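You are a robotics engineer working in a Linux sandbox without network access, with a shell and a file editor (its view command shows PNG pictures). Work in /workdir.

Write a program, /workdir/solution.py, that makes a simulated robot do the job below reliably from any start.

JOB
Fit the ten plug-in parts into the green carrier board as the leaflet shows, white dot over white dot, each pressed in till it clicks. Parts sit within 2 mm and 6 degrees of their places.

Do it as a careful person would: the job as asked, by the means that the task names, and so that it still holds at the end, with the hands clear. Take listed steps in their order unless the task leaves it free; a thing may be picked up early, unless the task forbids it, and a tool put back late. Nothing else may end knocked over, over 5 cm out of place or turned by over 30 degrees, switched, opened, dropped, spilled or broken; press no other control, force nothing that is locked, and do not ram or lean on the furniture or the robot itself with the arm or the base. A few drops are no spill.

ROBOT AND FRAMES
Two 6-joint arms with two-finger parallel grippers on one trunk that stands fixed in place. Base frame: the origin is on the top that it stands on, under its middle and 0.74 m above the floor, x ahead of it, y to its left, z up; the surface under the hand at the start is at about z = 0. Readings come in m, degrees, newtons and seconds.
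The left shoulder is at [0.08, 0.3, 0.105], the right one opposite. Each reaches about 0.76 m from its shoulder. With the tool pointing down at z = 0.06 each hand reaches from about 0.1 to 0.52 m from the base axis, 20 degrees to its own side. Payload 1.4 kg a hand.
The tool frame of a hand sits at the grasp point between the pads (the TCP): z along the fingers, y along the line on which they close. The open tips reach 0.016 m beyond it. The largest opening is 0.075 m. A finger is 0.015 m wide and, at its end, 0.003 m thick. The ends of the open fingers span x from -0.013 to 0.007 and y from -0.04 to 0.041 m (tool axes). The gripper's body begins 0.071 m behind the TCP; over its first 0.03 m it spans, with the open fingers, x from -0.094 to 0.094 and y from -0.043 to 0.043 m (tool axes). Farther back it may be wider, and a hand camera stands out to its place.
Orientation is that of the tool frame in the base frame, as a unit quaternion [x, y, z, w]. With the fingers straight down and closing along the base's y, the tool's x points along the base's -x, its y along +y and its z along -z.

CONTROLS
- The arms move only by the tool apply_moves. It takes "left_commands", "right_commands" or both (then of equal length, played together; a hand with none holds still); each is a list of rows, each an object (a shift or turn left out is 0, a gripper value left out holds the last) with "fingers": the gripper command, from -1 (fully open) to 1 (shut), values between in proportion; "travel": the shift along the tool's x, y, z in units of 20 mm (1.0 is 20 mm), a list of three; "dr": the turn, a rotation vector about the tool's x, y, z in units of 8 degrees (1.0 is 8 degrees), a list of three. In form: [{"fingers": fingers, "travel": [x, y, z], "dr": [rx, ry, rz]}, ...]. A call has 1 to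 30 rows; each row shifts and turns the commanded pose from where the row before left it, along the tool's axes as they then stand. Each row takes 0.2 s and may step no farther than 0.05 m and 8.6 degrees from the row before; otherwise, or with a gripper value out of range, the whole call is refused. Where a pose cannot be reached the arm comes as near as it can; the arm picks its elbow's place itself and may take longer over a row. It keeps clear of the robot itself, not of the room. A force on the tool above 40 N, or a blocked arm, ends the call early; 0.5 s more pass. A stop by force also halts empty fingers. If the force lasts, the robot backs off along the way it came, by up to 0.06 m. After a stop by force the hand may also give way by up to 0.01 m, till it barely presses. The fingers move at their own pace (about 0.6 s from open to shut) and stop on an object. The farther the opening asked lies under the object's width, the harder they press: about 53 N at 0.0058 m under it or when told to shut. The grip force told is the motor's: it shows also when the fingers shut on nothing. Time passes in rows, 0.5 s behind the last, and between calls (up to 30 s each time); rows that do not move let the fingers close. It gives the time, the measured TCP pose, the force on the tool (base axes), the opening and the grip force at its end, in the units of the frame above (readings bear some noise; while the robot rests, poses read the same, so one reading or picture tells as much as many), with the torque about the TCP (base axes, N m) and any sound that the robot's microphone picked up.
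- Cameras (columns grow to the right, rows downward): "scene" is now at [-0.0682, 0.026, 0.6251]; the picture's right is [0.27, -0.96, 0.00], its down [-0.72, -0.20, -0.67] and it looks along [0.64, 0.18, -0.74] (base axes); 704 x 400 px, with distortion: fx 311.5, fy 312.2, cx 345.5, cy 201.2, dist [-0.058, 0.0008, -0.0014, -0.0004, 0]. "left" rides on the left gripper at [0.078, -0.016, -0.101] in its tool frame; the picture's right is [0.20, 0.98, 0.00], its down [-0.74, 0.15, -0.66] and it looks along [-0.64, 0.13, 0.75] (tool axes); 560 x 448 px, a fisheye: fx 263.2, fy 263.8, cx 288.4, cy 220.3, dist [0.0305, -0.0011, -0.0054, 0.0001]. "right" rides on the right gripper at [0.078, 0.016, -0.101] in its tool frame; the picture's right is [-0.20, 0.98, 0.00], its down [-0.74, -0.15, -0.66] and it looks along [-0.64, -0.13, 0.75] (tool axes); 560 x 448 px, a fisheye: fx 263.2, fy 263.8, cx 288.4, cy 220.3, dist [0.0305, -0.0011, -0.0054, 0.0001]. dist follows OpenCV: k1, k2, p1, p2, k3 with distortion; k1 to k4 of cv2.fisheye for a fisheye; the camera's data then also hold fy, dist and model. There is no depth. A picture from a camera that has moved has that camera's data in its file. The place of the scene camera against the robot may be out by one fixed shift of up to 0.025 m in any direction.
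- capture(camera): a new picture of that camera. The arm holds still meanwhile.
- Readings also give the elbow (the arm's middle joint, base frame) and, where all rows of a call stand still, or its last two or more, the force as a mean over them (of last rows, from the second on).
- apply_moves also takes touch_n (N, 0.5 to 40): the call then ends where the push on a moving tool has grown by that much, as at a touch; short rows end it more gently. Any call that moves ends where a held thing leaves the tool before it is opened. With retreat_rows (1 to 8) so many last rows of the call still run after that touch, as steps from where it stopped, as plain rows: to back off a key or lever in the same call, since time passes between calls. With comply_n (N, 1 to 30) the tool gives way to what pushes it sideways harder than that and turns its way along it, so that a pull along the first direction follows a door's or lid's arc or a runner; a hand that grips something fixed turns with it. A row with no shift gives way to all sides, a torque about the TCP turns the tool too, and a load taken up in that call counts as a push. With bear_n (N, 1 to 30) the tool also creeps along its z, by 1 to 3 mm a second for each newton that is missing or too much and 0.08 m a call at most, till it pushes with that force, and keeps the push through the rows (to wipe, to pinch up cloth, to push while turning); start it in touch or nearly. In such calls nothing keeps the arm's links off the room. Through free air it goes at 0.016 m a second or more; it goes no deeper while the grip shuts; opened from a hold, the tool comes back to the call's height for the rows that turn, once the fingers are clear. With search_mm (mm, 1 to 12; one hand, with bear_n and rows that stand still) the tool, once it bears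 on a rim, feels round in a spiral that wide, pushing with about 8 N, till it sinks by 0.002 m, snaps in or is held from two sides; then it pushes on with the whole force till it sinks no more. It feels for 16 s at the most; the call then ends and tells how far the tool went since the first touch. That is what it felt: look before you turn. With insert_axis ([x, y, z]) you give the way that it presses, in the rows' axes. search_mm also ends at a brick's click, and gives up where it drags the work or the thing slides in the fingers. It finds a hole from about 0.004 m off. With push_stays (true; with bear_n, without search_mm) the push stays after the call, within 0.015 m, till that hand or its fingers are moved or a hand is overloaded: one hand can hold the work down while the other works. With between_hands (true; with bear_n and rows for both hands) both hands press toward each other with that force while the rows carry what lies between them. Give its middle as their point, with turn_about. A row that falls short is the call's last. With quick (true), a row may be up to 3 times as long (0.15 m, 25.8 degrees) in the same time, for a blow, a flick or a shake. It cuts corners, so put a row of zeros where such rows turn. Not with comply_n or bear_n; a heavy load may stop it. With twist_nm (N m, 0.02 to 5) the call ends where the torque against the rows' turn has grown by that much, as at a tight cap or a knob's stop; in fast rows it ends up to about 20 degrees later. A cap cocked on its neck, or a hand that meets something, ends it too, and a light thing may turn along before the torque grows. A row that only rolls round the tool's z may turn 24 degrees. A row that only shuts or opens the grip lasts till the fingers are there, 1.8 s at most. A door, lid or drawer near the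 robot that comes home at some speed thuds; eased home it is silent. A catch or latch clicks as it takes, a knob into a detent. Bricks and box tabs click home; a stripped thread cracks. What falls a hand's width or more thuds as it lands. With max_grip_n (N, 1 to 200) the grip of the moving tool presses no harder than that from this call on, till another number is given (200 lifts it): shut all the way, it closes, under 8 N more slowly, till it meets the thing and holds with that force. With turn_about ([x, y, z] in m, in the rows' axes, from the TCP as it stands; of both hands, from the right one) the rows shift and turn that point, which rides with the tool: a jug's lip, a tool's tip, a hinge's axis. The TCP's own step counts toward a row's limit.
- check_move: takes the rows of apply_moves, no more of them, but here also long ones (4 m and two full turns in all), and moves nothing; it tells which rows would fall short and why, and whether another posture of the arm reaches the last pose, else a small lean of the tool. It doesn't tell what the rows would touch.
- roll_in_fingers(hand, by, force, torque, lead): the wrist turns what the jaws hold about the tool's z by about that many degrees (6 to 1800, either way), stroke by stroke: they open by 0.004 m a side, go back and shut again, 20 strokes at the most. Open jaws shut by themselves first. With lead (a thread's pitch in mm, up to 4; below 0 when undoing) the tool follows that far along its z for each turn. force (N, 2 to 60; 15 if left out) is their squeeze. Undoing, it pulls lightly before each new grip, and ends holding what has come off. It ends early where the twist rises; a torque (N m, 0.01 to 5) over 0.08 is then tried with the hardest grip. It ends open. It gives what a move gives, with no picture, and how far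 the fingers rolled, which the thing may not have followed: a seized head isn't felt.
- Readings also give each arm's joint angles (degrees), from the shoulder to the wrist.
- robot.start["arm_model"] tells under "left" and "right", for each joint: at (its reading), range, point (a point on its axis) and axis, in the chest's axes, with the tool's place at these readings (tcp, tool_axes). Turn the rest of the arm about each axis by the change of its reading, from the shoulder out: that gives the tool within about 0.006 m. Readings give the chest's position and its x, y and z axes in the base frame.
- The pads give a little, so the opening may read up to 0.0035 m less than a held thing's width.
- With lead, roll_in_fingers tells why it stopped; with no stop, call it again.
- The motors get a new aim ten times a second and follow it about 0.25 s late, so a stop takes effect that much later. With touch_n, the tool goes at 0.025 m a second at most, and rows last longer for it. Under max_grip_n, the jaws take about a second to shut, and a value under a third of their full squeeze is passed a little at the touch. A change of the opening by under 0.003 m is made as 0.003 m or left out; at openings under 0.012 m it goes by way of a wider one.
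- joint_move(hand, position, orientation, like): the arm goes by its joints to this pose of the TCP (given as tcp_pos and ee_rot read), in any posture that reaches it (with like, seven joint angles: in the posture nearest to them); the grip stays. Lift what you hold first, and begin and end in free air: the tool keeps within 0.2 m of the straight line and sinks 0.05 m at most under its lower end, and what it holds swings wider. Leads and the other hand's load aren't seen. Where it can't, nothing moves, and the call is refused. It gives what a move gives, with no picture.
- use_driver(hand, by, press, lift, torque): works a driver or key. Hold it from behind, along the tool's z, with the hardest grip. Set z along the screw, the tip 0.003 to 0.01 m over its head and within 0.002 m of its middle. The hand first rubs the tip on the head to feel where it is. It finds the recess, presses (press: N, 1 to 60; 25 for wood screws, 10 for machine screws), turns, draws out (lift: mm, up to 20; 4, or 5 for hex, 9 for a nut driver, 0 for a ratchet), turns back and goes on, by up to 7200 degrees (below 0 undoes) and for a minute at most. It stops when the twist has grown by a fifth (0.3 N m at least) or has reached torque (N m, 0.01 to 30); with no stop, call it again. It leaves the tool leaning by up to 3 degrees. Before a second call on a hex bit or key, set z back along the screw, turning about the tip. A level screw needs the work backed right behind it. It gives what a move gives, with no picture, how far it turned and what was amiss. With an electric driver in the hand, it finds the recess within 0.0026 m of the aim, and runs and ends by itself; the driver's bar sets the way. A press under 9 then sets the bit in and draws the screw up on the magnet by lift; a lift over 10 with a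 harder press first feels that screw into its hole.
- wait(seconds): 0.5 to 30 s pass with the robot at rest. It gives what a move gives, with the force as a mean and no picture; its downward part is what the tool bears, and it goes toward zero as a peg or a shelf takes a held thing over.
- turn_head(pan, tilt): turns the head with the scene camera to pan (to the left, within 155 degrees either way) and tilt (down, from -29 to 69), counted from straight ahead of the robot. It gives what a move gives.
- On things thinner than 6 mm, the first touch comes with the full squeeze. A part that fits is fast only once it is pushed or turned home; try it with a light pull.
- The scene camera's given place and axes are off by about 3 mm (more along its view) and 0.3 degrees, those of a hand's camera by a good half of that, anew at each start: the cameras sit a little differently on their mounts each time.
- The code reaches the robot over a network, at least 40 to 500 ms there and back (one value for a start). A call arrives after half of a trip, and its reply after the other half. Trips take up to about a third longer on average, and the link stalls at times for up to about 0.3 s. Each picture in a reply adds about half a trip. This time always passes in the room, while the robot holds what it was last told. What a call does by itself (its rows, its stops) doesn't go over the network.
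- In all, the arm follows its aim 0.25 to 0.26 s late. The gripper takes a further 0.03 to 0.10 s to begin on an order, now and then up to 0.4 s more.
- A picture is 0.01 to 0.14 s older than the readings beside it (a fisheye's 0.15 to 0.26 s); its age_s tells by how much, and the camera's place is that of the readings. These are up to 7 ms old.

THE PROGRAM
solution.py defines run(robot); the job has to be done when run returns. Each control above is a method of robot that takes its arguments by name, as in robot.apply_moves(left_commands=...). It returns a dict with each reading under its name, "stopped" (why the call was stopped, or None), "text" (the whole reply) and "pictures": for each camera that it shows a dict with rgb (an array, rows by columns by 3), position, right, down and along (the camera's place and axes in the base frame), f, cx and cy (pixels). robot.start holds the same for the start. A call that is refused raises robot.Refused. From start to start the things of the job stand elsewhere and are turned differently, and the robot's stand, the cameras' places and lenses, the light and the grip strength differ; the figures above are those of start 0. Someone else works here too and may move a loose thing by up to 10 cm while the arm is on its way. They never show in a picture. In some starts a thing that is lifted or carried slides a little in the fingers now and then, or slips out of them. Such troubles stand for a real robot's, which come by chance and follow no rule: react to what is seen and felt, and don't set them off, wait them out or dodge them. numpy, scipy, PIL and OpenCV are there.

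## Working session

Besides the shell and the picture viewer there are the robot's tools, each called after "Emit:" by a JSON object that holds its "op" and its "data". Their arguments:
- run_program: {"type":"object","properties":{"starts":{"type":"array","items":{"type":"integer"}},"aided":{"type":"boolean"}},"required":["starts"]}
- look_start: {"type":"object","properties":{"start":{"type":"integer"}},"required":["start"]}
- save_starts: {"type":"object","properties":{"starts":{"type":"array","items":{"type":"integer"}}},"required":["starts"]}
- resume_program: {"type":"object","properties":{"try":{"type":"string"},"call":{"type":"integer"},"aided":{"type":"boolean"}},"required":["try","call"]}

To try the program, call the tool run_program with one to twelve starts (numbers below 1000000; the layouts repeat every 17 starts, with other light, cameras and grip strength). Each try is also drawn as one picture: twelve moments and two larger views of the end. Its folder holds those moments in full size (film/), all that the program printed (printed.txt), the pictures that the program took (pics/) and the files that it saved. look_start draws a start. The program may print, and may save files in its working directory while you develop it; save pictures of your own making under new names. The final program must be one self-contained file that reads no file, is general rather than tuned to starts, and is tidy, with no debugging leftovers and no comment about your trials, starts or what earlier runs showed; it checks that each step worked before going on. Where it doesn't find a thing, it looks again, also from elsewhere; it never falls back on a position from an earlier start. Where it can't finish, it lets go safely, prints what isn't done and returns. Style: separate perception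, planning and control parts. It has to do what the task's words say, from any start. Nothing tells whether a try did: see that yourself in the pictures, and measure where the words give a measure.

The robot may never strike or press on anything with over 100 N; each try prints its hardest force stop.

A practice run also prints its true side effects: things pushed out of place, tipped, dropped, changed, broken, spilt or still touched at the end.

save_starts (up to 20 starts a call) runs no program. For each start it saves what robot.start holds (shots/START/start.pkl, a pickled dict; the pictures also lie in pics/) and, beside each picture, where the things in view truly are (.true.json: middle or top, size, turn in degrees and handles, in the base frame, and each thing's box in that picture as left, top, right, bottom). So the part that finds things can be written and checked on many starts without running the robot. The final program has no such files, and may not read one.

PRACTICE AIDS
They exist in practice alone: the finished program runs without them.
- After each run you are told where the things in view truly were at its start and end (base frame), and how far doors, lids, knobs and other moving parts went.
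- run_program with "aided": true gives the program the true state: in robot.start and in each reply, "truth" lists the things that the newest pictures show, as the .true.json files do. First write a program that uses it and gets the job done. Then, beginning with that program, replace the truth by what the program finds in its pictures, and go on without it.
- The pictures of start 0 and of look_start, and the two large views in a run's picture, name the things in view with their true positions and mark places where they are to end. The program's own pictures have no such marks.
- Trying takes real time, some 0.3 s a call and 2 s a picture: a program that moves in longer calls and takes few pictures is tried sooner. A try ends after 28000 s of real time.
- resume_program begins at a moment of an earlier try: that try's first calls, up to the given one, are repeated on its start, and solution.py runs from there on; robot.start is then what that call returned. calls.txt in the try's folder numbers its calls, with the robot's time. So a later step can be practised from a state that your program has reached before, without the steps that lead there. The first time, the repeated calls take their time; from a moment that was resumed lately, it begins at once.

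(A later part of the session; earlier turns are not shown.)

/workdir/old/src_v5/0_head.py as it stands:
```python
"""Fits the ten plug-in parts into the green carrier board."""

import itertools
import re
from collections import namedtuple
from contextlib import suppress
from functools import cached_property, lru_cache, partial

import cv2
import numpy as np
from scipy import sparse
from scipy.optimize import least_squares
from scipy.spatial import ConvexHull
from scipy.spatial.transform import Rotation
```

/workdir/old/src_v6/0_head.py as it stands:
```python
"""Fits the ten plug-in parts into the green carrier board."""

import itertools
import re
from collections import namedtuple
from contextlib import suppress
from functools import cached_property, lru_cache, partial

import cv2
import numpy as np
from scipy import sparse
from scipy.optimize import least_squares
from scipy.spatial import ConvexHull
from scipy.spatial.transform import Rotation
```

```bash
cd /workdir && ls && wc -l src/* && mkdir -p old/src_v7 && cp src/* old/src_v7/ && cat src/0_head.py src/d_z_finding.py
```

```text
build.py
dev
old
pics
runs
shots
solution.py
src
start0
tmp
    14 src/0_head.py
    80 src/a_geometry.py
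    86 src/a_kinematics.py
    91 src/b_solids.py
   207 src/b_things.py
   260 src/c_render.py
   241 src/d_views.py
   257 src/d_z_finding.py
   161 src/e_room.py
   279 src/e_z_plans.py
   235 src/f_control.py
   469 src/g_job.py
  2380 total
"""Fits the ten plug-in parts into the green carrier board."""

import itertools
import re
from collections import Counter, namedtuple
from contextlib import suppress
from functools import cached_property, lru_cache, partial

import cv2
import numpy as np
from scipy import sparse
from scipy.optimize import least_squares
from scipy.spatial import ConvexHull
from scipy.spatial.transform import Rotation
# =============================================================================
# PERCEPTION: finding the board, the leaflet and the parts
# =============================================================================

Sighting = namedtuple("Sighting", "kind pose score")
NO_SIGHTING = Sighting(None, None, 0.0)
LEAFLET_WIDTH, LEAFLET_LEAN = 0.42, rad(27)
SHEEN = np.float32([0.9, 1.0, 1.3])    # the lamps' white, as a multiple of the table's colour


def find_board(view):
    """The board in a scene view, wherever and however it lies."""
    tint, ground = view.picture.rgb / view.light, view.ground(BOARD_HEIGHT)
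    green = (tint[..., 1] > 1.6 * tint[..., 0]) & (tint[..., 1] > 1.2 * tint[..., 2]) & in_work_area(ground) & view.usable
    count, labels, stats, _ = cv2.connectedComponentsWithStats(grow(green, 2).astype(np.uint8))
    best = NO_FIT
    for label in 1 + np.argsort(-stats[1:, cv2.CC_STAT_AREA])[:3]:
        middle, size, angle = cv2.minAreaRect(ground[green & (labels == label)][:, :2].astype(np.float32))
        if not 0.1 < max(size) < 0.3:
            continue
        turns = sorted(rad(angle + np.arange(0, 360, 90)), key=np.sin)
        for turn, (x, y) in itertools.product(turns, sorted(itertools.product((0, -0.015, 0.015), repeat=2), key=norm)):
            guess = spin(Z, turn, (middle[0] + x, middle[1] + y, BOARD_HEIGHT))
            fit = view.fit(board_model(), guess, belief(guess, guess, [30, 30, 15], [0.5, 0.5, 8]), (4, 3, 2, 1, 0.6))
            best = max(best, fit, key=agreement_of)
            if best.agreement > 0.75:
                return best
    return best if best.agreement > 0.6 else NO_FIT


def find_leaflet(views):
    """The leaflet's frame, at the middle of its lower edge, where paper meets table; None if it isn't seen."""
    cell, best, best_score = 0.004, None, 0.4
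    ahead, across = np.meshgrid(np.arange(0.25, 0.66, cell), np.arange(-0.8, 0.8, cell), indexing="ij")
    papers = []
    for view in views:
        tint = (blur(view.picture.rgb, 0.7) + 0.02) / (view.light + 0.02)
        papers.append(np.clip(np.log(tint[..., 2] / tint[..., 0]) / 0.14, 0, 1) * (tint[..., 1] > 0.6))
    for yaw in rad(np.arange(-30, 31, 1.5)):
        points = carry(spin(Z, yaw), np.stack([ahead, across, 0 * ahead], -1))
        seen = [view.sees(points).astype(np.float32) for view in views]
        paper = sum(s * cv2.remap(p, view.pixels(points).astype(np.float32), None, cv2.INTER_LINEAR)
                    for view, p, s in zip(views, papers, seen))

        def strip(width, rows, cols=0):
            mean = [cv2.blur(image, (round(width / cell), 3)) for image in (paper, sum(seen))]
            return np.roll((mean[0] + 0.05) / (mean[1] + 0.1), (-rows, -round(cols / cell)), (0, 1))

        beyond = LEAFLET_WIDTH / 2 + 0.02
        score = strip(LEAFLET_WIDTH, 2) - strip(LEAFLET_WIDTH, -2) - 0.15 * (strip(0.03, 2, beyond) + strip(0.03, 2, -beyond))
        score[~in_work_area(points)] = 0
        at = np.unravel_index(score[3:-3].argmax(), score[3:-3].shape)
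        if score[3:-3][at] > best_score:
            best, best_score = spin(Z, yaw, points[3:-3][at]) @ spin(Y, LEAFLET_LEAN), score[3:-3][at]
    return best


def outline_mask(view, blocks=(), rods=()):
    """The pixels that some blocks and rods cover."""
    mask, back = np.zeros(view.usable.shape, np.uint8), inv(view.camera)
    cube = np.array([p for p in itertools.product((-1, -0.5, 0, 0.5, 1), repeat=3) if 1 in np.abs(p)])
    for pose, half in blocks:
        points = carry(back, np.maximum(carry(pose, cube * half), (-np.inf, -np.inf, 0)))
        points = points[points[:, Z] > 0.25 * norm(points, axis=1)]
        if len(points) > 2:
            cv2.fillConvexPoly(mask, cv2.convexHull(view.picture.project(points).round().astype(np.int32)), 1)
    for a, b, radius in rods:
        for point in carry(back, span(a, b, 0.015)):
            if point[Z] > max(0.4 * norm(point), 0.12):
                size = view.picture.focal[0] * radius / (norm(point) if view.picture.fisheye else point[Z])
                cv2.circle(mask, tuple(int(v) for v in view.picture.project(point)), int(size), 1, -1)
    return mask > 0


class Blob:
    """A patch that differs from its backdrop, to be explained by one of the parts."""

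    def __init__(self, view, mask, open_ground, backdrop=1.0, floor=0.0):
        self.view, self.floor, self.slide = view, floor, 16 if floor else 8
        self.middle = view.ground(floor + 0.01)[mask].mean(0)
        self.pixel_size = norm(self.middle - place_of(view.camera)) / view.picture.focal[0]
        self.whole = open_ground[grow(mask, 2)].mean() > 0.97
        near = grow(mask, 3) & open_ground
        seen = (np.sqrt(view.contrast) - 1) * near[..., None]
        unexplained = ((np.sqrt(view.contrast) - np.sqrt(backdrop)) ** 2).sum(-1) * near
        layers = np.dstack([2 * seen, -1.0 * open_ground, unexplained - (seen ** 2).sum(-1)])
        self._layers = np.pad(layers.astype(np.float32), ((self.slide,) * 2,) * 2 + ((0, 0),))
        self._energy = unexplained.sum() + 1e-6

    def explain(self, kind, pose, slide=True, sheen=0.2):
        """The share of the patch's contrast that a part explains, slid to where it does so best."""
        model, view = part_model(kind), self.view
        left, top, right, bottom = window = view.window(model, pose, 3)
        if min(right - left, bottom - top) < 4:
            return Sighting(kind, pose, -1.0)
        things = [(model, pose)] + [(shadow, pose) for shadow, _ in shadows(kind, pose) if not self.floor]
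        drawing = view.drawing(things, window, 1 + (self.pixel_size > 1.2 * MM or not slide))
        gloss = sheen * np.sqrt(drawing.expected.max(1)) * (drawing.owner == 0)
        drawn = np.sqrt(drawing.paint(np.hypot(drawing.expected, gloss[:, None] * SHEEN), 1.2)) - 1
        layers = self._layers[top:bottom + 2 * self.slide, left:right + 2 * self.slide]
        gain = (cv2.matchTemplate(layers[..., :4], np.dstack([drawn, (drawn ** 2).sum(-1)]), cv2.TM_CCORR)
                + cv2.matchTemplate(layers[..., 4], blur(drawing.cover(0), 1.2) ** 2, cv2.TM_CCORR))
        row, col = np.unravel_index(gain.argmax(), gain.shape) if slide else (self.slide, self.slide)
        middle = carry(pose, model.middle)
        moved = view.point_at(view.pixels(middle) + (col - self.slide, row - self.slide), middle[Z])
        return Sighting(kind, shift(*(moved - middle)) @ pose, gain[row, col] / self._energy)

    def sightings(self, ways, step):
        """Some parts, each resting in some way, at every so many degrees; the best first."""
        yaws = spin(Z, rad(np.arange(0, 360, step)), (*self.middle[:2], self.floor))
        return sorted((self.explain(kind, pose) for kind, face in ways for pose in yaws @ face), key=score_of, reverse=True)

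    def recall(self, kind, pose):
        """A part that rests as it was seen to, where the patch is."""
        return self.explain(kind, shift(*self.middle[:2], self.floor) @ on_table(part_model(kind), pose))

    def recognise(self, kinds):
        """The likeliest parts and poses among those in which parts are laid out."""
        ways = [(kind, face) for kind in kinds for face in resting_faces(kind)[:1 + (kind in PLUGS)]]
        return self.sightings(sorted(ways, key=lambda way: -self.sightings([way], 51.5)[0].score)[:3], 15)

    def recognise_fallen(self, kind):
        """The likeliest poses of a part, however it is tilted."""
        return self.sightings([(kind, tilt) for tilt in any_tilts(kind)], 24)

    def pinpoint(self, sightings, others, fallen=False):
        """The best of some sightings on the table, once each has been fitted closely."""
        results, tilt = [], 12 if fallen else 0.1
        for kind, pose, _ in sightings:
            model = part_model(kind)
            pose, agreement, _ = self.view.fit(model, pose, belief(pose, np.eye(4), [10, 10, 1.5], [tilt, tilt, 10]),
                                               (3, 2, 1.2, 0.7), others, shadows(kind, pose))
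            if pose is None:
                continue
            if pose[Z, Z] > 0.97:
                pose = spin(Z, heading(pose), place_of(pose))
            height = on_table(model, pose)[Z, 3]
            score = (agreement + max(self.explain(kind, pose, False, sheen).score for sheen in (0, 0.3, 0.55))) / 2
            score -= 10 * max(abs(pose[Z, 3] - height) - 0.004, 0) + 0.09 * fallen
            results.append(Sighting(kind, along_sight(pose, place_of(self.view.camera), shift(0, 0, height)), score))
        self.results = sorted(results, key=lambda s: -s.score)  # DEBUG
        return max(results, key=score_of, default=NO_SIGHTING)


def score_of(sighting):
    return sighting.score


def distinct(sightings, count, margin=np.inf):
    """The first few sightings that look unlike each other and score within a margin of the very first."""
    chosen = []
    for new in sightings:
        if len(chosen) == count or new.score < sightings[0].score - margin:
            break
        alike = new.pose @ spin(Z, np.linspace(0, 2 * np.pi, SYMMETRY[new.kind], endpoint=False))
        if all(old.kind != new.kind or norm(twist_between(alike, old.pose)[:, 3:], axis=1).min() > rad(35) for old in chosen):
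            chosen.append(new)
    return chosen


def find_blobs(view, hidden):
    """The patches of a part's size on the table, outside the hidden pixels."""
    ground, camera = view.ground(0.01), place_of(view.camera)
    open_ground = view.usable & ~hidden & in_work_area(ground) & (norm(ground - camera, axis=-1) < 2.2 * camera[Z])
    count, labels, stats, centres = cv2.connectedComponentsWithStats((open_ground & ~view.bare).astype(np.uint8))
    blobs = []
    for label in range(1, count):
        pixel_size = norm(view.point_at(centres[label], 0.01) - place_of(view.camera)) / view.picture.focal[0]
        area, extent = stats[label, cv2.CC_STAT_AREA] * pixel_size ** 2, stats[label, 2:4].max() * pixel_size
        if area > 90 * MM ** 2 and extent < 0.11:
            border = grow(labels == label, 2) & (labels != label)
            if view.bare[border].mean() > 0.4 and in_work_area(ground[border]).all():
                blobs.append(Blob(view, labels == label, open_ground))
    return blobs


def backdrop_of(view, things):
    """The contrast that a view would have with just these things on the table, and with the lamps' sheen that it shows."""
    drawing = view.drawing(things)
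    colours = drawing.seen_colours(view.usable, drawing.expected * view.light, 300) / view.light
    backdrop = drawing.paint(np.where(drawing.owner[:, None] < 0, 1, colours), 1.2)
    sheen = cv2.medianBlur(((view.contrast ** 2 - backdrop ** 2) / SHEEN ** 2).min(-1).clip(0), 5)
    return np.sqrt(backdrop ** 2 + cv2.erode(sheen, np.ones((3, 3)))[..., None] * SHEEN ** 2)


def placed_by_board(view, world):
    """A hand's view with its camera placed by the board in it and the fingers masked; None if the board isn't seen."""
    board = fit_board(view, world.board, 0, riders=world.riders())
    if board.pose is not None:
        return View(view.picture, world.board @ inv(board.pose) @ view.camera, view.usable & ~grow(view.covered(), 2))
    return None


class StraySearch:
    """Finds a part that has fallen onto the board or beside it, from several views."""

    def __init__(self, views, world, kind):
        self.views, self.board, self.kind, self.model = views, world.board, kind, part_model(kind)
        self.things = world.fixtures() + [(part.model, part.pose) for part in world.loose if part.certainty >= SEEN]
        self.blocks, self.size = world.blocks(), norm(self.model.high - self.model.low)

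    def best(self):
        """The part's pose, or None."""
        spots = [blobs for blobs in self._odd_spots() if len(blobs) > 1] if len(self.views) > 1 else []
        found = [self._verify(blobs, pose) for blobs in spots for pose in self._guesses(blobs)]
        self.found = sorted(found, key=score_of, reverse=True)  # DEBUG
        return max((sighting for sighting in found if sighting.score > 0), key=score_of, default=NO_SIGHTING).pose

    def _odd_spots(self):
        """For each of the spots that look least as they should, a blob in each view of it."""
        grid = carry(self.board, np.stack([*np.mgrid[-140:140, -105:105], np.full((280, 210), 8)], -1) * MM)
        backdrops, logs = [backdrop_of(view, self.things) for view in self.views], 0
        for view, backdrop in zip(self.views, backdrops):
            error = blur(np.minimum(norm(np.sqrt(view.contrast) - np.sqrt(backdrop), axis=-1), 0.35), 1.5) + 0.02
            logs += view.sees(grid) * np.log(cv2.remap(error, view.pixels(grid).astype(np.float32), None, cv2.INTER_NEAREST) + 1e-6)
        count = sum(view.sees(grid) for view in self.views)
        oddness = blur(np.exp(2 * logs / np.maximum(count, 1)) * (count > 1), 0.18 * self.size / MM)
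        for _ in range(4):
            spot = grid[np.unravel_index(oddness.argmax(), oddness.shape)]
            oddness[norm(grid - spot, axis=-1) < 0.025] = 0
            yield [Blob(view, norm(view.ground(spot[Z]) - spot, axis=-1) < self.size / 2 + 0.012, view.usable, backdrop, BOARD_HEIGHT)
                   for view, backdrop in zip(self.views, backdrops) if view.sees(spot[None])[0]]

    def _support(self, pose):
        """1 for a part that rests on something, less if it floats or is sunk in."""
        points = carry(pose, self.model.points)
        return np.exp(-(min(distance_to_blocks(points, self.blocks).min(), points[:, Z].min()) / 0.007) ** 2)

    def _share(self, blobs, pose):
        return np.mean([blob.explain(self.kind, pose, False).score for blob in blobs])

    def _guesses(self, blobs):
        """Poses that one view suggests and the others bear out."""
        guesses = []
        for blob in blobs:
            for _, pose, _ in distinct(blob.recognise_fallen(self.kind), 10):
                sight = unit(carry(pose, self.model.middle) - place_of(blob.view.camera))
                poses = [shift(*sight * depth * MM) @ pose for depth in range(-12, 13, 4)]
                guesses.append(max((Sighting(self.kind, pose, self._share(blobs, pose) * self._support(pose)) for pose in poses),
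                                   key=score_of))
        return [guess.pose for guess in sorted(guesses, key=score_of, reverse=True)[:10]]

    def _verify(self, blobs, pose):
        """A guess fitted to the views in turn, and scored by how much better they are explained with it."""
        agreements, misfits = [], []
        for sigmas, view in itertools.product([(3, 2), (1.9, 1.2), (1.2,)], [blob.view for blob in blobs]):
            prior = belief(pose, facing_camera(view, place_of(pose)), [4, 4, 0.5], [8] * 3)
            fit = view.fit(self.model, pose, prior, sigmas, self.things)
            if fit.pose is None:
                return Sighting(self.kind, pose, 0)
            pose, agreements = fit.pose, agreements[1 - len(blobs):] + [fit.agreement]
        for blob in blobs:
            window = blob.view.window(self.model, pose, 6)
            misfits.append([blob.view.misfit(self.things + part, window) * blob.pixel_size ** 2 for part in ([], [(self.model, pose)])])
        (before, after), agreement = np.mean(misfits, 0), np.mean(agreements)
        sure = agreement > 0.68 and after < 0.75 * before and self._share(blobs, pose) > 0 and self._support(pose) > 0.3
        return Sighting(self.kind, pose, sure * (before - after) * agreement ** 2 * self._support(pose))
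```

```bash
cd /workdir && cat src/g_job.py
```

```text
# =============================================================================
# CONTROL: looking round
# =============================================================================

PARK = rad(-80), 0.22, 0.15       # swing, reach and height of an idle hand
HEAD_TILT = 56
BENCH_HALF_WIDTH = 0.53           # parts are sought this far to either side of the board
CLOSE_LOOK = 0.9 * MM             # the size of a pixel from which a part can be placed exactly


class Workplace:
    """Keeps the world's model up with what the cameras show, and takes the hands through that world."""

    def __init__(self, robot):
        self.robot, self.hands = robot, {name: Hand(robot, name) for name in SIDES}
        self.scene_shift, self.world, self.calibration, self.sought = np.zeros(3), None, None, None

    # ---- moving about

    def other(self, hand):
        return next(other for other in self.hands.values() if other is not hand)

    def room(self, hand, but=None, free_place=None):
        """What a hand must keep clear of while the other one is parked."""
        other = self.other(hand).arm
        return Room(hand.arm, self.world.blocks(but, free_place), arm_rods(other, other.posture(*PARK)))

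    def way(self, hand, joints, opening=None, grip=None):
        """A clear path to some joint angles."""
        if not hand.aim_known:
            hand.sync()
        load = carry(grip.held, grip.part.model.outline) if grip else np.zeros((0, 3))
        path = route(self.room(hand, grip and grip.part), hand.joints, joints, max(hand.opening, opening or 0), load)
        if path is None:
            raise Setback("there is no clear way")
        return path

    def travel(self, hand, joints, opening=None):
        hand.follow(self.way(hand, joints, opening), opening)

    def park(self, hand):
        if not hand.parked:
            self.travel(hand, hand.arm.posture(*PARK))
            hand.parked = True

    def use(self, name):
        """A hand that is ready to work, with the other one out of its way."""
        hand = self.hands[name]
        self.park(self.other(hand))
        if not hand.calibrated:
            self.calibrate(hand)
        return hand

    def use_nearest(self, point):
        return self.use(min(self.hands.values(), key=lambda hand: (hand.blind, norm(hand.arm.foot - point))).name)

    # ---- getting to know the place

    def scene_view(self, data, joints):
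        picture = Picture(data)
        view = View(picture, shift(*self.scene_shift) @ picture.given, picture.valid)
        arms = [rod for hand, q in zip(self.hands.values(), joints) for rod in arm_rods(hand.arm, q)]
        return View(picture, view.camera, ~outline_mask(view, rods=arms))

    def hand_view(self, hand):
        view = hand.view()
        rods = arm_rods(hand.arm, hand.joints)[:1] + arm_rods(self.other(hand).arm, self.other(hand).joints)
        return View(view.picture, view.camera, view.usable & ~outline_mask(view, rods=rods), view.props)

    def scene_shot(self, pan):
        self.robot.turn_head(pan=pan, tilt=HEAD_TILT)
        return self.robot.capture(camera="scene")["pictures"]["scene"], [hand.joints for hand in self.hands.values()]

    def set_up(self):
        """Draws the hands back, finds the board and the leaflet, calibrates an arm and looks for the parts."""
        shots = [(self.robot.start["pictures"]["scene"], [hand.joints for hand in self.hands.values()])]
        for hand in self.hands.values():
            hand.sync()
            back = hand.arm.posture(hand.joints[0], *PARK[1:], hand.joints[5])
            hand.follow([*span(hand.joints, back, rad(5))[1:], *span(back, hand.arm.posture(*PARK), rad(6))[1:]])
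            hand.parked = True
        board, leaflet = NO_FIT, None
        for pan in (0, 35, -35):
            shots.insert(0, self.scene_shot(pan))
            views = [self.scene_view(*shot) for shot in shots]
            board, leaflet = max(board, find_board(views[0]), key=agreement_of), find_leaflet(views)
            if board.pose is not None and leaflet is not None:
                break
        else:
            raise Setback("the board or the leaflet isn't to be seen")
        seen_at = place_of(board.pose)
        self.world = World(spin(Z, heading(board.pose), (*seen_at[:2], BOARD_HEIGHT)), leaflet)
        self.calibration = Calibration(dict(zip((hand.arm for hand in self.hands.values()), shots[-1][1])), self.world.board)
        self.use_nearest(seen_at)
        self.scene_shift = place_of(self.world.board) - seen_at
        views = [self.scene_view(*shot) for shot in shots]
        corrected = find_leaflet(views)
        self.world.leaflet = leaflet if corrected is None else corrected
        note("set up", self.world.board, self.scene_shift, self.world.leaflet)  # DEBUG
        for view in reversed(views):
            self.observe(view)

    def views_round(self, hand, point, distance, count):
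        """A hand's views of a point from several sides."""
        joints, costs = viewpoints(self.room(hand), point, distance, 0.04)
        joints = joints[costs < costs.min(initial=np.inf) + 0.7]
        chosen = list(joints[spread_out(joints * (2, 2, 2, 1.5, 1.5, 1), count)])
        while chosen:
            with suppress(Setback):
                self.travel(hand, chosen.pop(int(norm(chosen - hand.joints, axis=1).argmin())), 0.05)
                yield hand.view()

    def calibrate(self, hand):
        """Looks at the board from several sides, to learn the arm's errors and the camera's place on the hand."""
        arm, mounts = hand.arm, []
        for view in self.views_round(hand, place_of(self.world.board), 0.21, 6):
            doubt = 0.045 if len(self.calibration.sightings[arm]) < 2 else 0.015
            board = fit_board(view, self.world.board, doubt, riders=self.world.riders())
            if board.pose is not None:
                note("calibrate", board.agreement, twist_between(self.world.board, board.pose))  # DEBUG
                self.calibration.add(arm, hand.joints, inv(view.camera) @ board.pose)
                self.world.board = self.calibration.board
                mounts.append(fit_fingers(view, [(board_model(), board.pose)]))
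                note("   mount", mounts[-1].agreement, place_of(mounts[-1].pose))  # DEBUG
        if len(mounts) < 2:
            hand.blind = self.other(hand).calibrated
            raise Setback(f"the {hand.name} hand's camera doesn't see the board")
        mounts = [place_of(mount.pose) for mount in mounts if mount.agreement > 0.75]
        if mounts:
            arm.mount = frame(arm.mount[:3, :3], np.median(mounts, 0))
        self.calibration.solve()
        self.world.board, hand.calibrated = self.calibration.board, True
        note("calibrated", hand.name, deg(arm.joint_errors), place_of(arm.mount))  # DEBUG

    # ---- keeping track of the loose parts

    def observe(self, view, focus=None):
        """Brings the list of loose parts up to date with a view. The part in focus is placed exactly, or struck off."""
        world = self.world
        hidden, seen = grow(outline_mask(view, world.fixed_blocks() + ROBOT_BLOCKS, ROBOT_RODS) | view.covered(), 2), []
        for blob in find_blobs(view, hidden):
            near = [part for part in world.loose + world.lost if part not in seen and norm((part.middle - blob.middle)[:2]) < 0.025]
            part = min(near, key=lambda part: (part in world.lost, norm(part.middle - blob.middle)), default=Part())
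            if abs(blob.middle[Y] - world.board[Y, 3]) > BENCH_HALF_WIDTH or (part in world.lost and not blob.whole):
                continue
            sharper = blob.whole and (part.certainty < SEEN or (focus is None and blob.pixel_size < 0.5 * part.pixel_size))
            if part is focus or part not in world.loose:
                if not self.identify(blob, part, part is focus):
                    continue
            elif sharper:
                self.identify(blob, part, False)
            seen.append(part)
        if focus is not None and focus not in seen:
            world.lose(focus)
        world.lost = [part for part in world.lost if part not in seen]
        world.loose = seen + [part for part in world.loose if part not in seen and not view.shows_bare(part.middle, hidden)]
        listed(self, view)  # DEBUG

    def identify(self, blob, part, exactly):
        """Tells whether a patch is one of the parts that are still wanted, and if so notes it."""
        best = self.pinpoint(blob, part) if exactly else blob.recognise(set(self.world.wanted_kinds()))[0]
        identified(self, blob, best, exactly)  # DEBUG
        clear = best.score > (0.48 if blob.view.picture.fisheye else 0.25)
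        certainty = CERTAIN if exactly else GLIMPSED if not blob.whole else SEEN if clear else UNCLEAR
        enough = best.score > (0.1 if blob.whole and not exactly and part.certainty < SEEN else 0.5)
        if enough:
            part.see(best.kind, best.pose, blob.pixel_size, certainty)
        return enough

    def pinpoint(self, blob, part):
        """The exact pose of what a patch shows: the part that is expected, another one, or one that has tumbled."""
        fixtures, good = self.world.fixtures(), 0.75
        best = blob.pinpoint([blob.recall(part.kind, part.pose), *distinct(blob.recognise([part.kind]), 5, 0.2)], fixtures)
        if best.score < good:
            best = max(best, blob.pinpoint(distinct(blob.recognise(set(self.world.wanted_kinds())), 5, 0.2), fixtures), key=score_of)
        if best.score < good and blob.pixel_size < CLOSE_LOOK:
            best = max(best, blob.pinpoint(distinct(blob.recognise_fallen(self.sought), 10, 0.2), fixtures, True), key=score_of)
        return best

    def inspect(self, point, distance, focus=None):
        """Looks at a point with whichever hand sees it best."""
        options = [(cost + norm(hand.arm.foot - point), name, joints) for name, hand in self.hands.items() if not hand.blind
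                   for joints, cost in zip(*(best[:3] for best in viewpoints(self.room(hand), point, distance, 0.012)))]
        for _, name, joints in sorted(options, key=lambda option: option[0]):
            with suppress(Setback):
                self.travel(self.use(name), joints, FULL_OPENING)
                return self.observe(self.hand_view(self.hands[name]), focus)
        if focus is not None:
            self.world.lose(focus)

    def survey(self, pan):
        for hand in self.hands.values():
            self.park(hand)
        self.observe(self.scene_view(*self.scene_shot(pan)))

    def search_board(self, kind, near):
        """Looks from several sides for a part that has fallen onto the board, and again round the spot that it seems to be at."""
        world = self.world
        point = carry(world.board, np.clip(carry(inv(world.board), near), (-0.1, -0.07, 0), (0.1, 0.07, 0)))
        for _ in range(3):
            views = [placed_by_board(view, world) for view in self.views_round(self.use_nearest(point), point, 0.16, 4)]
            pose = StraySearch([view for view in views if view], world, kind).best()
            strayed(self, [view for view in views if view], kind, pose)  # DEBUG
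            if pose is None:
                return
            aimed_at, point = point, carry(pose, part_model(kind).middle)
            if norm((point - aimed_at)[:2]) < 0.035:
                return world.add_stray(kind, pose)

    def searches(self, kind, near):
        """Ever wider looks for a part, one after another."""
        def closer_looks(kinds, certainty):
            for part in sorted(self.world.loose, key=lambda part: (part.kind != kind, part.certainty, norm(part.middle - near))):
                if part in self.world.loose and part.kind in kinds and part.certainty <= certainty:
                    yield partial(self.inspect, part.middle, 0.17, part)

        if kind in self.world.fallen_kinds:
            yield partial(self.inspect, near, 0.2)
            yield from closer_looks(SYMMETRY, UNCLEAR)
            yield partial(self.search_board, kind, near)
        yield from closer_looks([kind], UNCLEAR)
        yield partial(self.survey, 0)
        yield from closer_looks([kind], UNCLEAR)
        yield partial(self.inspect, near, 0.2)
        yield from closer_looks(SYMMETRY, SEEN)
        spots = [np.array([x, y, 0.01]) for x in (0.12, 0.28, 0.44) for y in self.world.board[Y, 3] + np.linspace(-0.4, 0.4, 5)]
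        for look in [partial(self.survey, 40), partial(self.survey, -40),
                     *(partial(self.inspect, spot, 0.24) for spot in sorted(spots, key=lambda spot: norm(spot - near)))]:
            yield look
            yield from closer_looks(SYMMETRY, SEEN)
        yield partial(self.search_board, kind, place_of(self.world.board))

    def find(self, kind, near):
        """A loose part of a kind, or None. It is sought if none is known, or if one has fallen and may be in the way."""
        def known():
            return [part for part in self.world.loose if part.kind == kind and part.certainty >= SEEN]

        self.sought = kind
        count = self.world.wanted_kinds().count(kind) if kind in self.world.fallen_kinds else 1
        for look in self.searches(kind, near):
            if len(known()) >= count or any(part.stray for part in known()):
                break
            with suppress(Setback):
                look()
        return min(known(), key=lambda part: (part.setbacks // 3, not part.stray, norm(part.middle - near)), default=None)


# =============================================================================
# CONTROL: the job
# =============================================================================

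ORDER = [0, 1, 2, 3, 4, 5, 6, 9, 7, 8]    # the leaflet leaves the order of the last three free
MOST_GRASPS = 12                          # for one place
RIM = 0.0059                              # a plug that rests on its socket stands this much too high
HOVER = 0.003                             # over the rim, while the plug is lined up
MOST_LANDINGS = 7                         # for one grasp
FEEL_N, PRESS_N = 12, (20, 30)


class Job(Workplace):
    def run(self):
        with suppress(Setback):
            self.set_up()
            for place in ORDER * 2:
                if place not in self.world.seated:
                    self.fill(place)
        for hand in self.hands.values():
            with suppress(Setback):
                self.park(hand)
        missing = [place for place in ORDER if self.world is None or place not in self.world.seated]
        print("Not fitted: " + ", ".join(PLACES[place].kind for place in missing) if missing else "All ten parts are fitted.")

    def fill(self, place):
        """Gets a part into one place of the board, by as many grasps as it takes."""
        near = place_of(self.world.seat(place))
        for _ in range(MOST_GRASPS):
            part = self.find(PLACES[place].kind, near)
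            if part is None:
                return
            note("=====", place, part.kind, part.middle)  # DEBUG
            try:
                step = self.hover_over(part, place)
                self.handle(self.hands[step.hand], part, place, step)
            except Setback as setback:
                note("SETBACK", setback)  # DEBUG
                part.setbacks += 1
            if place in self.world.seated:
                return
            near = part.middle

    def hover_over(self, part, place):
        """Brings a hand over a part, looks at it closely and gives the step to take with it."""
        step, looks, kind = None, 0, part.kind
        while looks < 5:
            if part not in self.world.loose or part.kind != kind:
                raise Setback("the part isn't where it was seen")
            rooms = {name: self.room(hand, part, None if part.stray else place) for name, hand in self.hands.items() if not hand.blind}
            last, step = step, Journey(self.world, part, place, rooms).next_step(step)
            if looks > 1 and last and step and last[:2] != step[:2]:
                part.failed_holds[last.hand, last.number] += 1
            planned(self, part, step)  # DEBUG
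            if step is None:
                if part.stray:
                    self.world.lose(part)
                if looks or part.stray:
                    break
                self.inspect(part.middle, 0.17, part)
                looks += 1
                continue
            hand = self.use(step.hand)
            hover = lookout(hand.arm, step.grasp)
            distance, angle = gap_between(hand.pose, hand.arm.true_pose(hover))
            there = looks and distance < 0.015 and angle < rad(20)
            try:
                hand.set_opening(opening_for(rooms[step.hand], step))
                path = [] if there else self.way(hand, hover)
                if not hand.can_follow([*path, *hand.line(raised(step.grasp, APPROACH / 2), step.grasp)]):
                    raise Setback("the arm can't get down to the part")
                if there:
                    return step
                hand.follow(path)
            except Setback as setback:
                note("   bad hold", setback)  # DEBUG
                part.bad_grasps.add((step.hand, step.number, step.variant))
                continue
            if part.stray:
                return step
            self.observe(self.hand_view(hand), part)
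            looks += 1
            if part not in self.world.loose:
                part.failed_holds[step.hand, step.number] += 1
        raise Setback("there is no way to take the part")

    def handle(self, hand, part, place, step):
        """Picks a part up and plugs it in or sets it down. Whatever happens, the hand ends empty and clear."""
        grip, hand.clicked = None, False
        try:
            grip = self.pick_up(hand, part, step)
            hand.rise(APPROACH)
            grip.check(hand.view(), self.world.fixtures())
            if step.final:
                self.plug_in(grip, step.target)
            else:
                self.set_down(grip, step.target)
        except Setback as setback:
            note("   trouble:", setback)  # DEBUG
            part.failed_holds[step.hand, step.number] += 1
            if grip and grip.holds and not hand.clicked:
                self.put_back(grip, step.hold)
            raise
        finally:
            last_pose = grip.pose if grip else part.pose
            self.let_go(hand)
            if step.final and hand.clicked:
                self.world.loose.remove(part)
                self.world.seated.add(place)
            elif part.stray or (grip and not grip.set_down):
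                note("   FELL", last_pose)  # DEBUG
                self.world.drop(part, last_pose)

    def let_go(self, hand):
        """Opens the fingers and draws them up; a second try follows a stop."""
        opening = hand.opening + FINGER_ROOM + 0.003
        for _ in range(2):
            with suppress(Setback):
                if not hand.aim_known:
                    hand.sync()
                hand.set_opening(opening)
                hand.rise(APPROACH + 0.008)
                hand.view()  # DEBUG
                return

    def put_back(self, grip, hold):
        """Sets a part down on the table after a setback."""
        hand, part = grip.hand, grip.part
        hand.sync()
        hand.rise(max(BOARD_HEIGHT + APPROACH - grip.pose[Z, 3], 0.005))
        self.set_down(grip, nearest_rest(self.world, self.room(hand, part), part, hold._replace(tool=inv(grip.held)), hand.pose))

    def pick_up(self, hand, part, step):
        """Closes the fingers on a part, and gives the grip."""
        hold, opening = step.hold, hand.opening
        slack = 0.002 if part.stands else 0.006
        hand.glide(raised(step.grasp, APPROACH - 0.003))
        for height in (0, 0.0025):    # fingers that are too low close on a module's wider PCB
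            if hand.settle(raised(step.grasp, height), 0.0015, 3) > 0.004:
                raise Setback("the fingers don't get down to the part")
            hand.close()
            if hand.opening < hold.width + slack:
                break
            note("   wide", hand.opening * 1000)  # DEBUG
            hand.set_opening(opening)
        if not max(hold.width - slack - 0.002, 0.005) < hand.opening < hold.width + slack:
            note("   width", hand.opening * 1000)  # DEBUG
            raise Setback("the fingers haven't closed on the part as planned")
        off = twist_between(np.eye(4), inv(hand.pose) @ raised(part.pose, height) @ hold.tool)
        grasped(self, hand, part, step, off)  # DEBUG
        return Grip(hand, part, nudge(np.eye(4), off * (1, 0, 1, 0, 1, 0)) @ inv(hold.tool))

    def bring(self, grip, target):
        """Carries a part to above a pose."""
        hand = grip.hand
        joints = hand.arm.joints_for(raised(eased(grip.tool_for(target)), APPROACH))
        if limit_margin(joints) < rad(-3):
            raise Setback("the part can't be brought there as it is held")
        hand.follow(self.way(hand, within_limits(joints, rad(0.5)), grip=grip))

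    def set_down(self, grip, target):
        hand, part = grip.hand, grip.part
        self.bring(grip, target)
        with suppress(Setback):
            grip.check(hand.view(), self.world.fixtures())
        tool = eased(grip.tool_for(target))
        lowest = carry(tool @ grip.held, part.model.points)[:, Z].min()
        hand.glide(raised(tool, 0.006 - lowest))
        hand.glide(raised(tool, -0.003 - lowest))
        part.see(part.kind, target)
        part.bad_grasps.clear()
        grip.set_down = True

    def look_at_socket(self, grip, seat):
        """The seat as the hand's camera shows it. The held part's pose is brought up to date, too."""
        view, carried = grip.hand.view(), [(grip.part.model, grip.pose)]
        board = fit_board(view, self.world.board, 0, carried, self.world.riders())
        if board.pose is None:
            board = fit_board(view, self.world.board, 0.015, carried, self.world.riders())
        if board.pose is None:
            raise Setback("the board isn't seen")
        correction = board.pose @ inv(self.world.board)
        grip.check(view, [(model, correction @ pose) for model, pose in self.world.fixtures()])
        at_socket(self, grip, board, correction @ seat)  # DEBUG
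        return correction @ seat

    def plug_in(self, grip, seat):
        """Lowers the plug onto its socket till it sinks in, and presses it home."""
        hand, search = grip.hand, SocketSearch()
        self.bring(grip, seat)
        for _ in range(MOST_LANDINGS):
            self.land(grip, seat, search.aim)
            rim = inv(hand.pose) @ self.look_at_socket(grip, seat) @ shift(0, 0, RIM)
            offset = place_of(inv(rim) @ grip.held)
            for force in PRESS_N:
                if not hand.clicked and (offset[Z] < -0.0015 or norm(offset[:2]) < 0.0007):
                    with suppress(Setback):
                        hand.bear(force, 8)
            hand.sync()
            if hand.clicked:
                self.look_at_socket(grip, seat)  # DEBUG
                return
            search.missed(grip.rests_on(rim)[:2], offset[:2] - search.aim)
            note("   miss", grip.rests_on(rim), "drift", np.r_[search.drifts[-1], 0])  # DEBUG
        raise Setback("the part doesn't go in")

    def land(self, grip, seat, offset):
        """Lines the plug up over a spot of its socket, and sets it down there with a light push."""
        hand = grip.hand
        hand.glide(raised(grip.tool_for(seat), RIM + 0.012))
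        hand.sync()
        seen_seat = self.look_at_socket(grip, seat)
        goal, plug = grip.tool_for(seen_seat @ shift(*offset, RIM)), place_of(grip.held)
        hand.glide(raised(goal, HOVER + 0.001))
        hand.poise(goal, plug, HOVER)
        hand.lower(goal, plug, RIM + 0.004)
        landed(self, hand, seen_seat, grip.held, offset)  # DEBUG
        hand.bear(FEEL_N, 5)


def run(robot):
    Job(robot).run()
```

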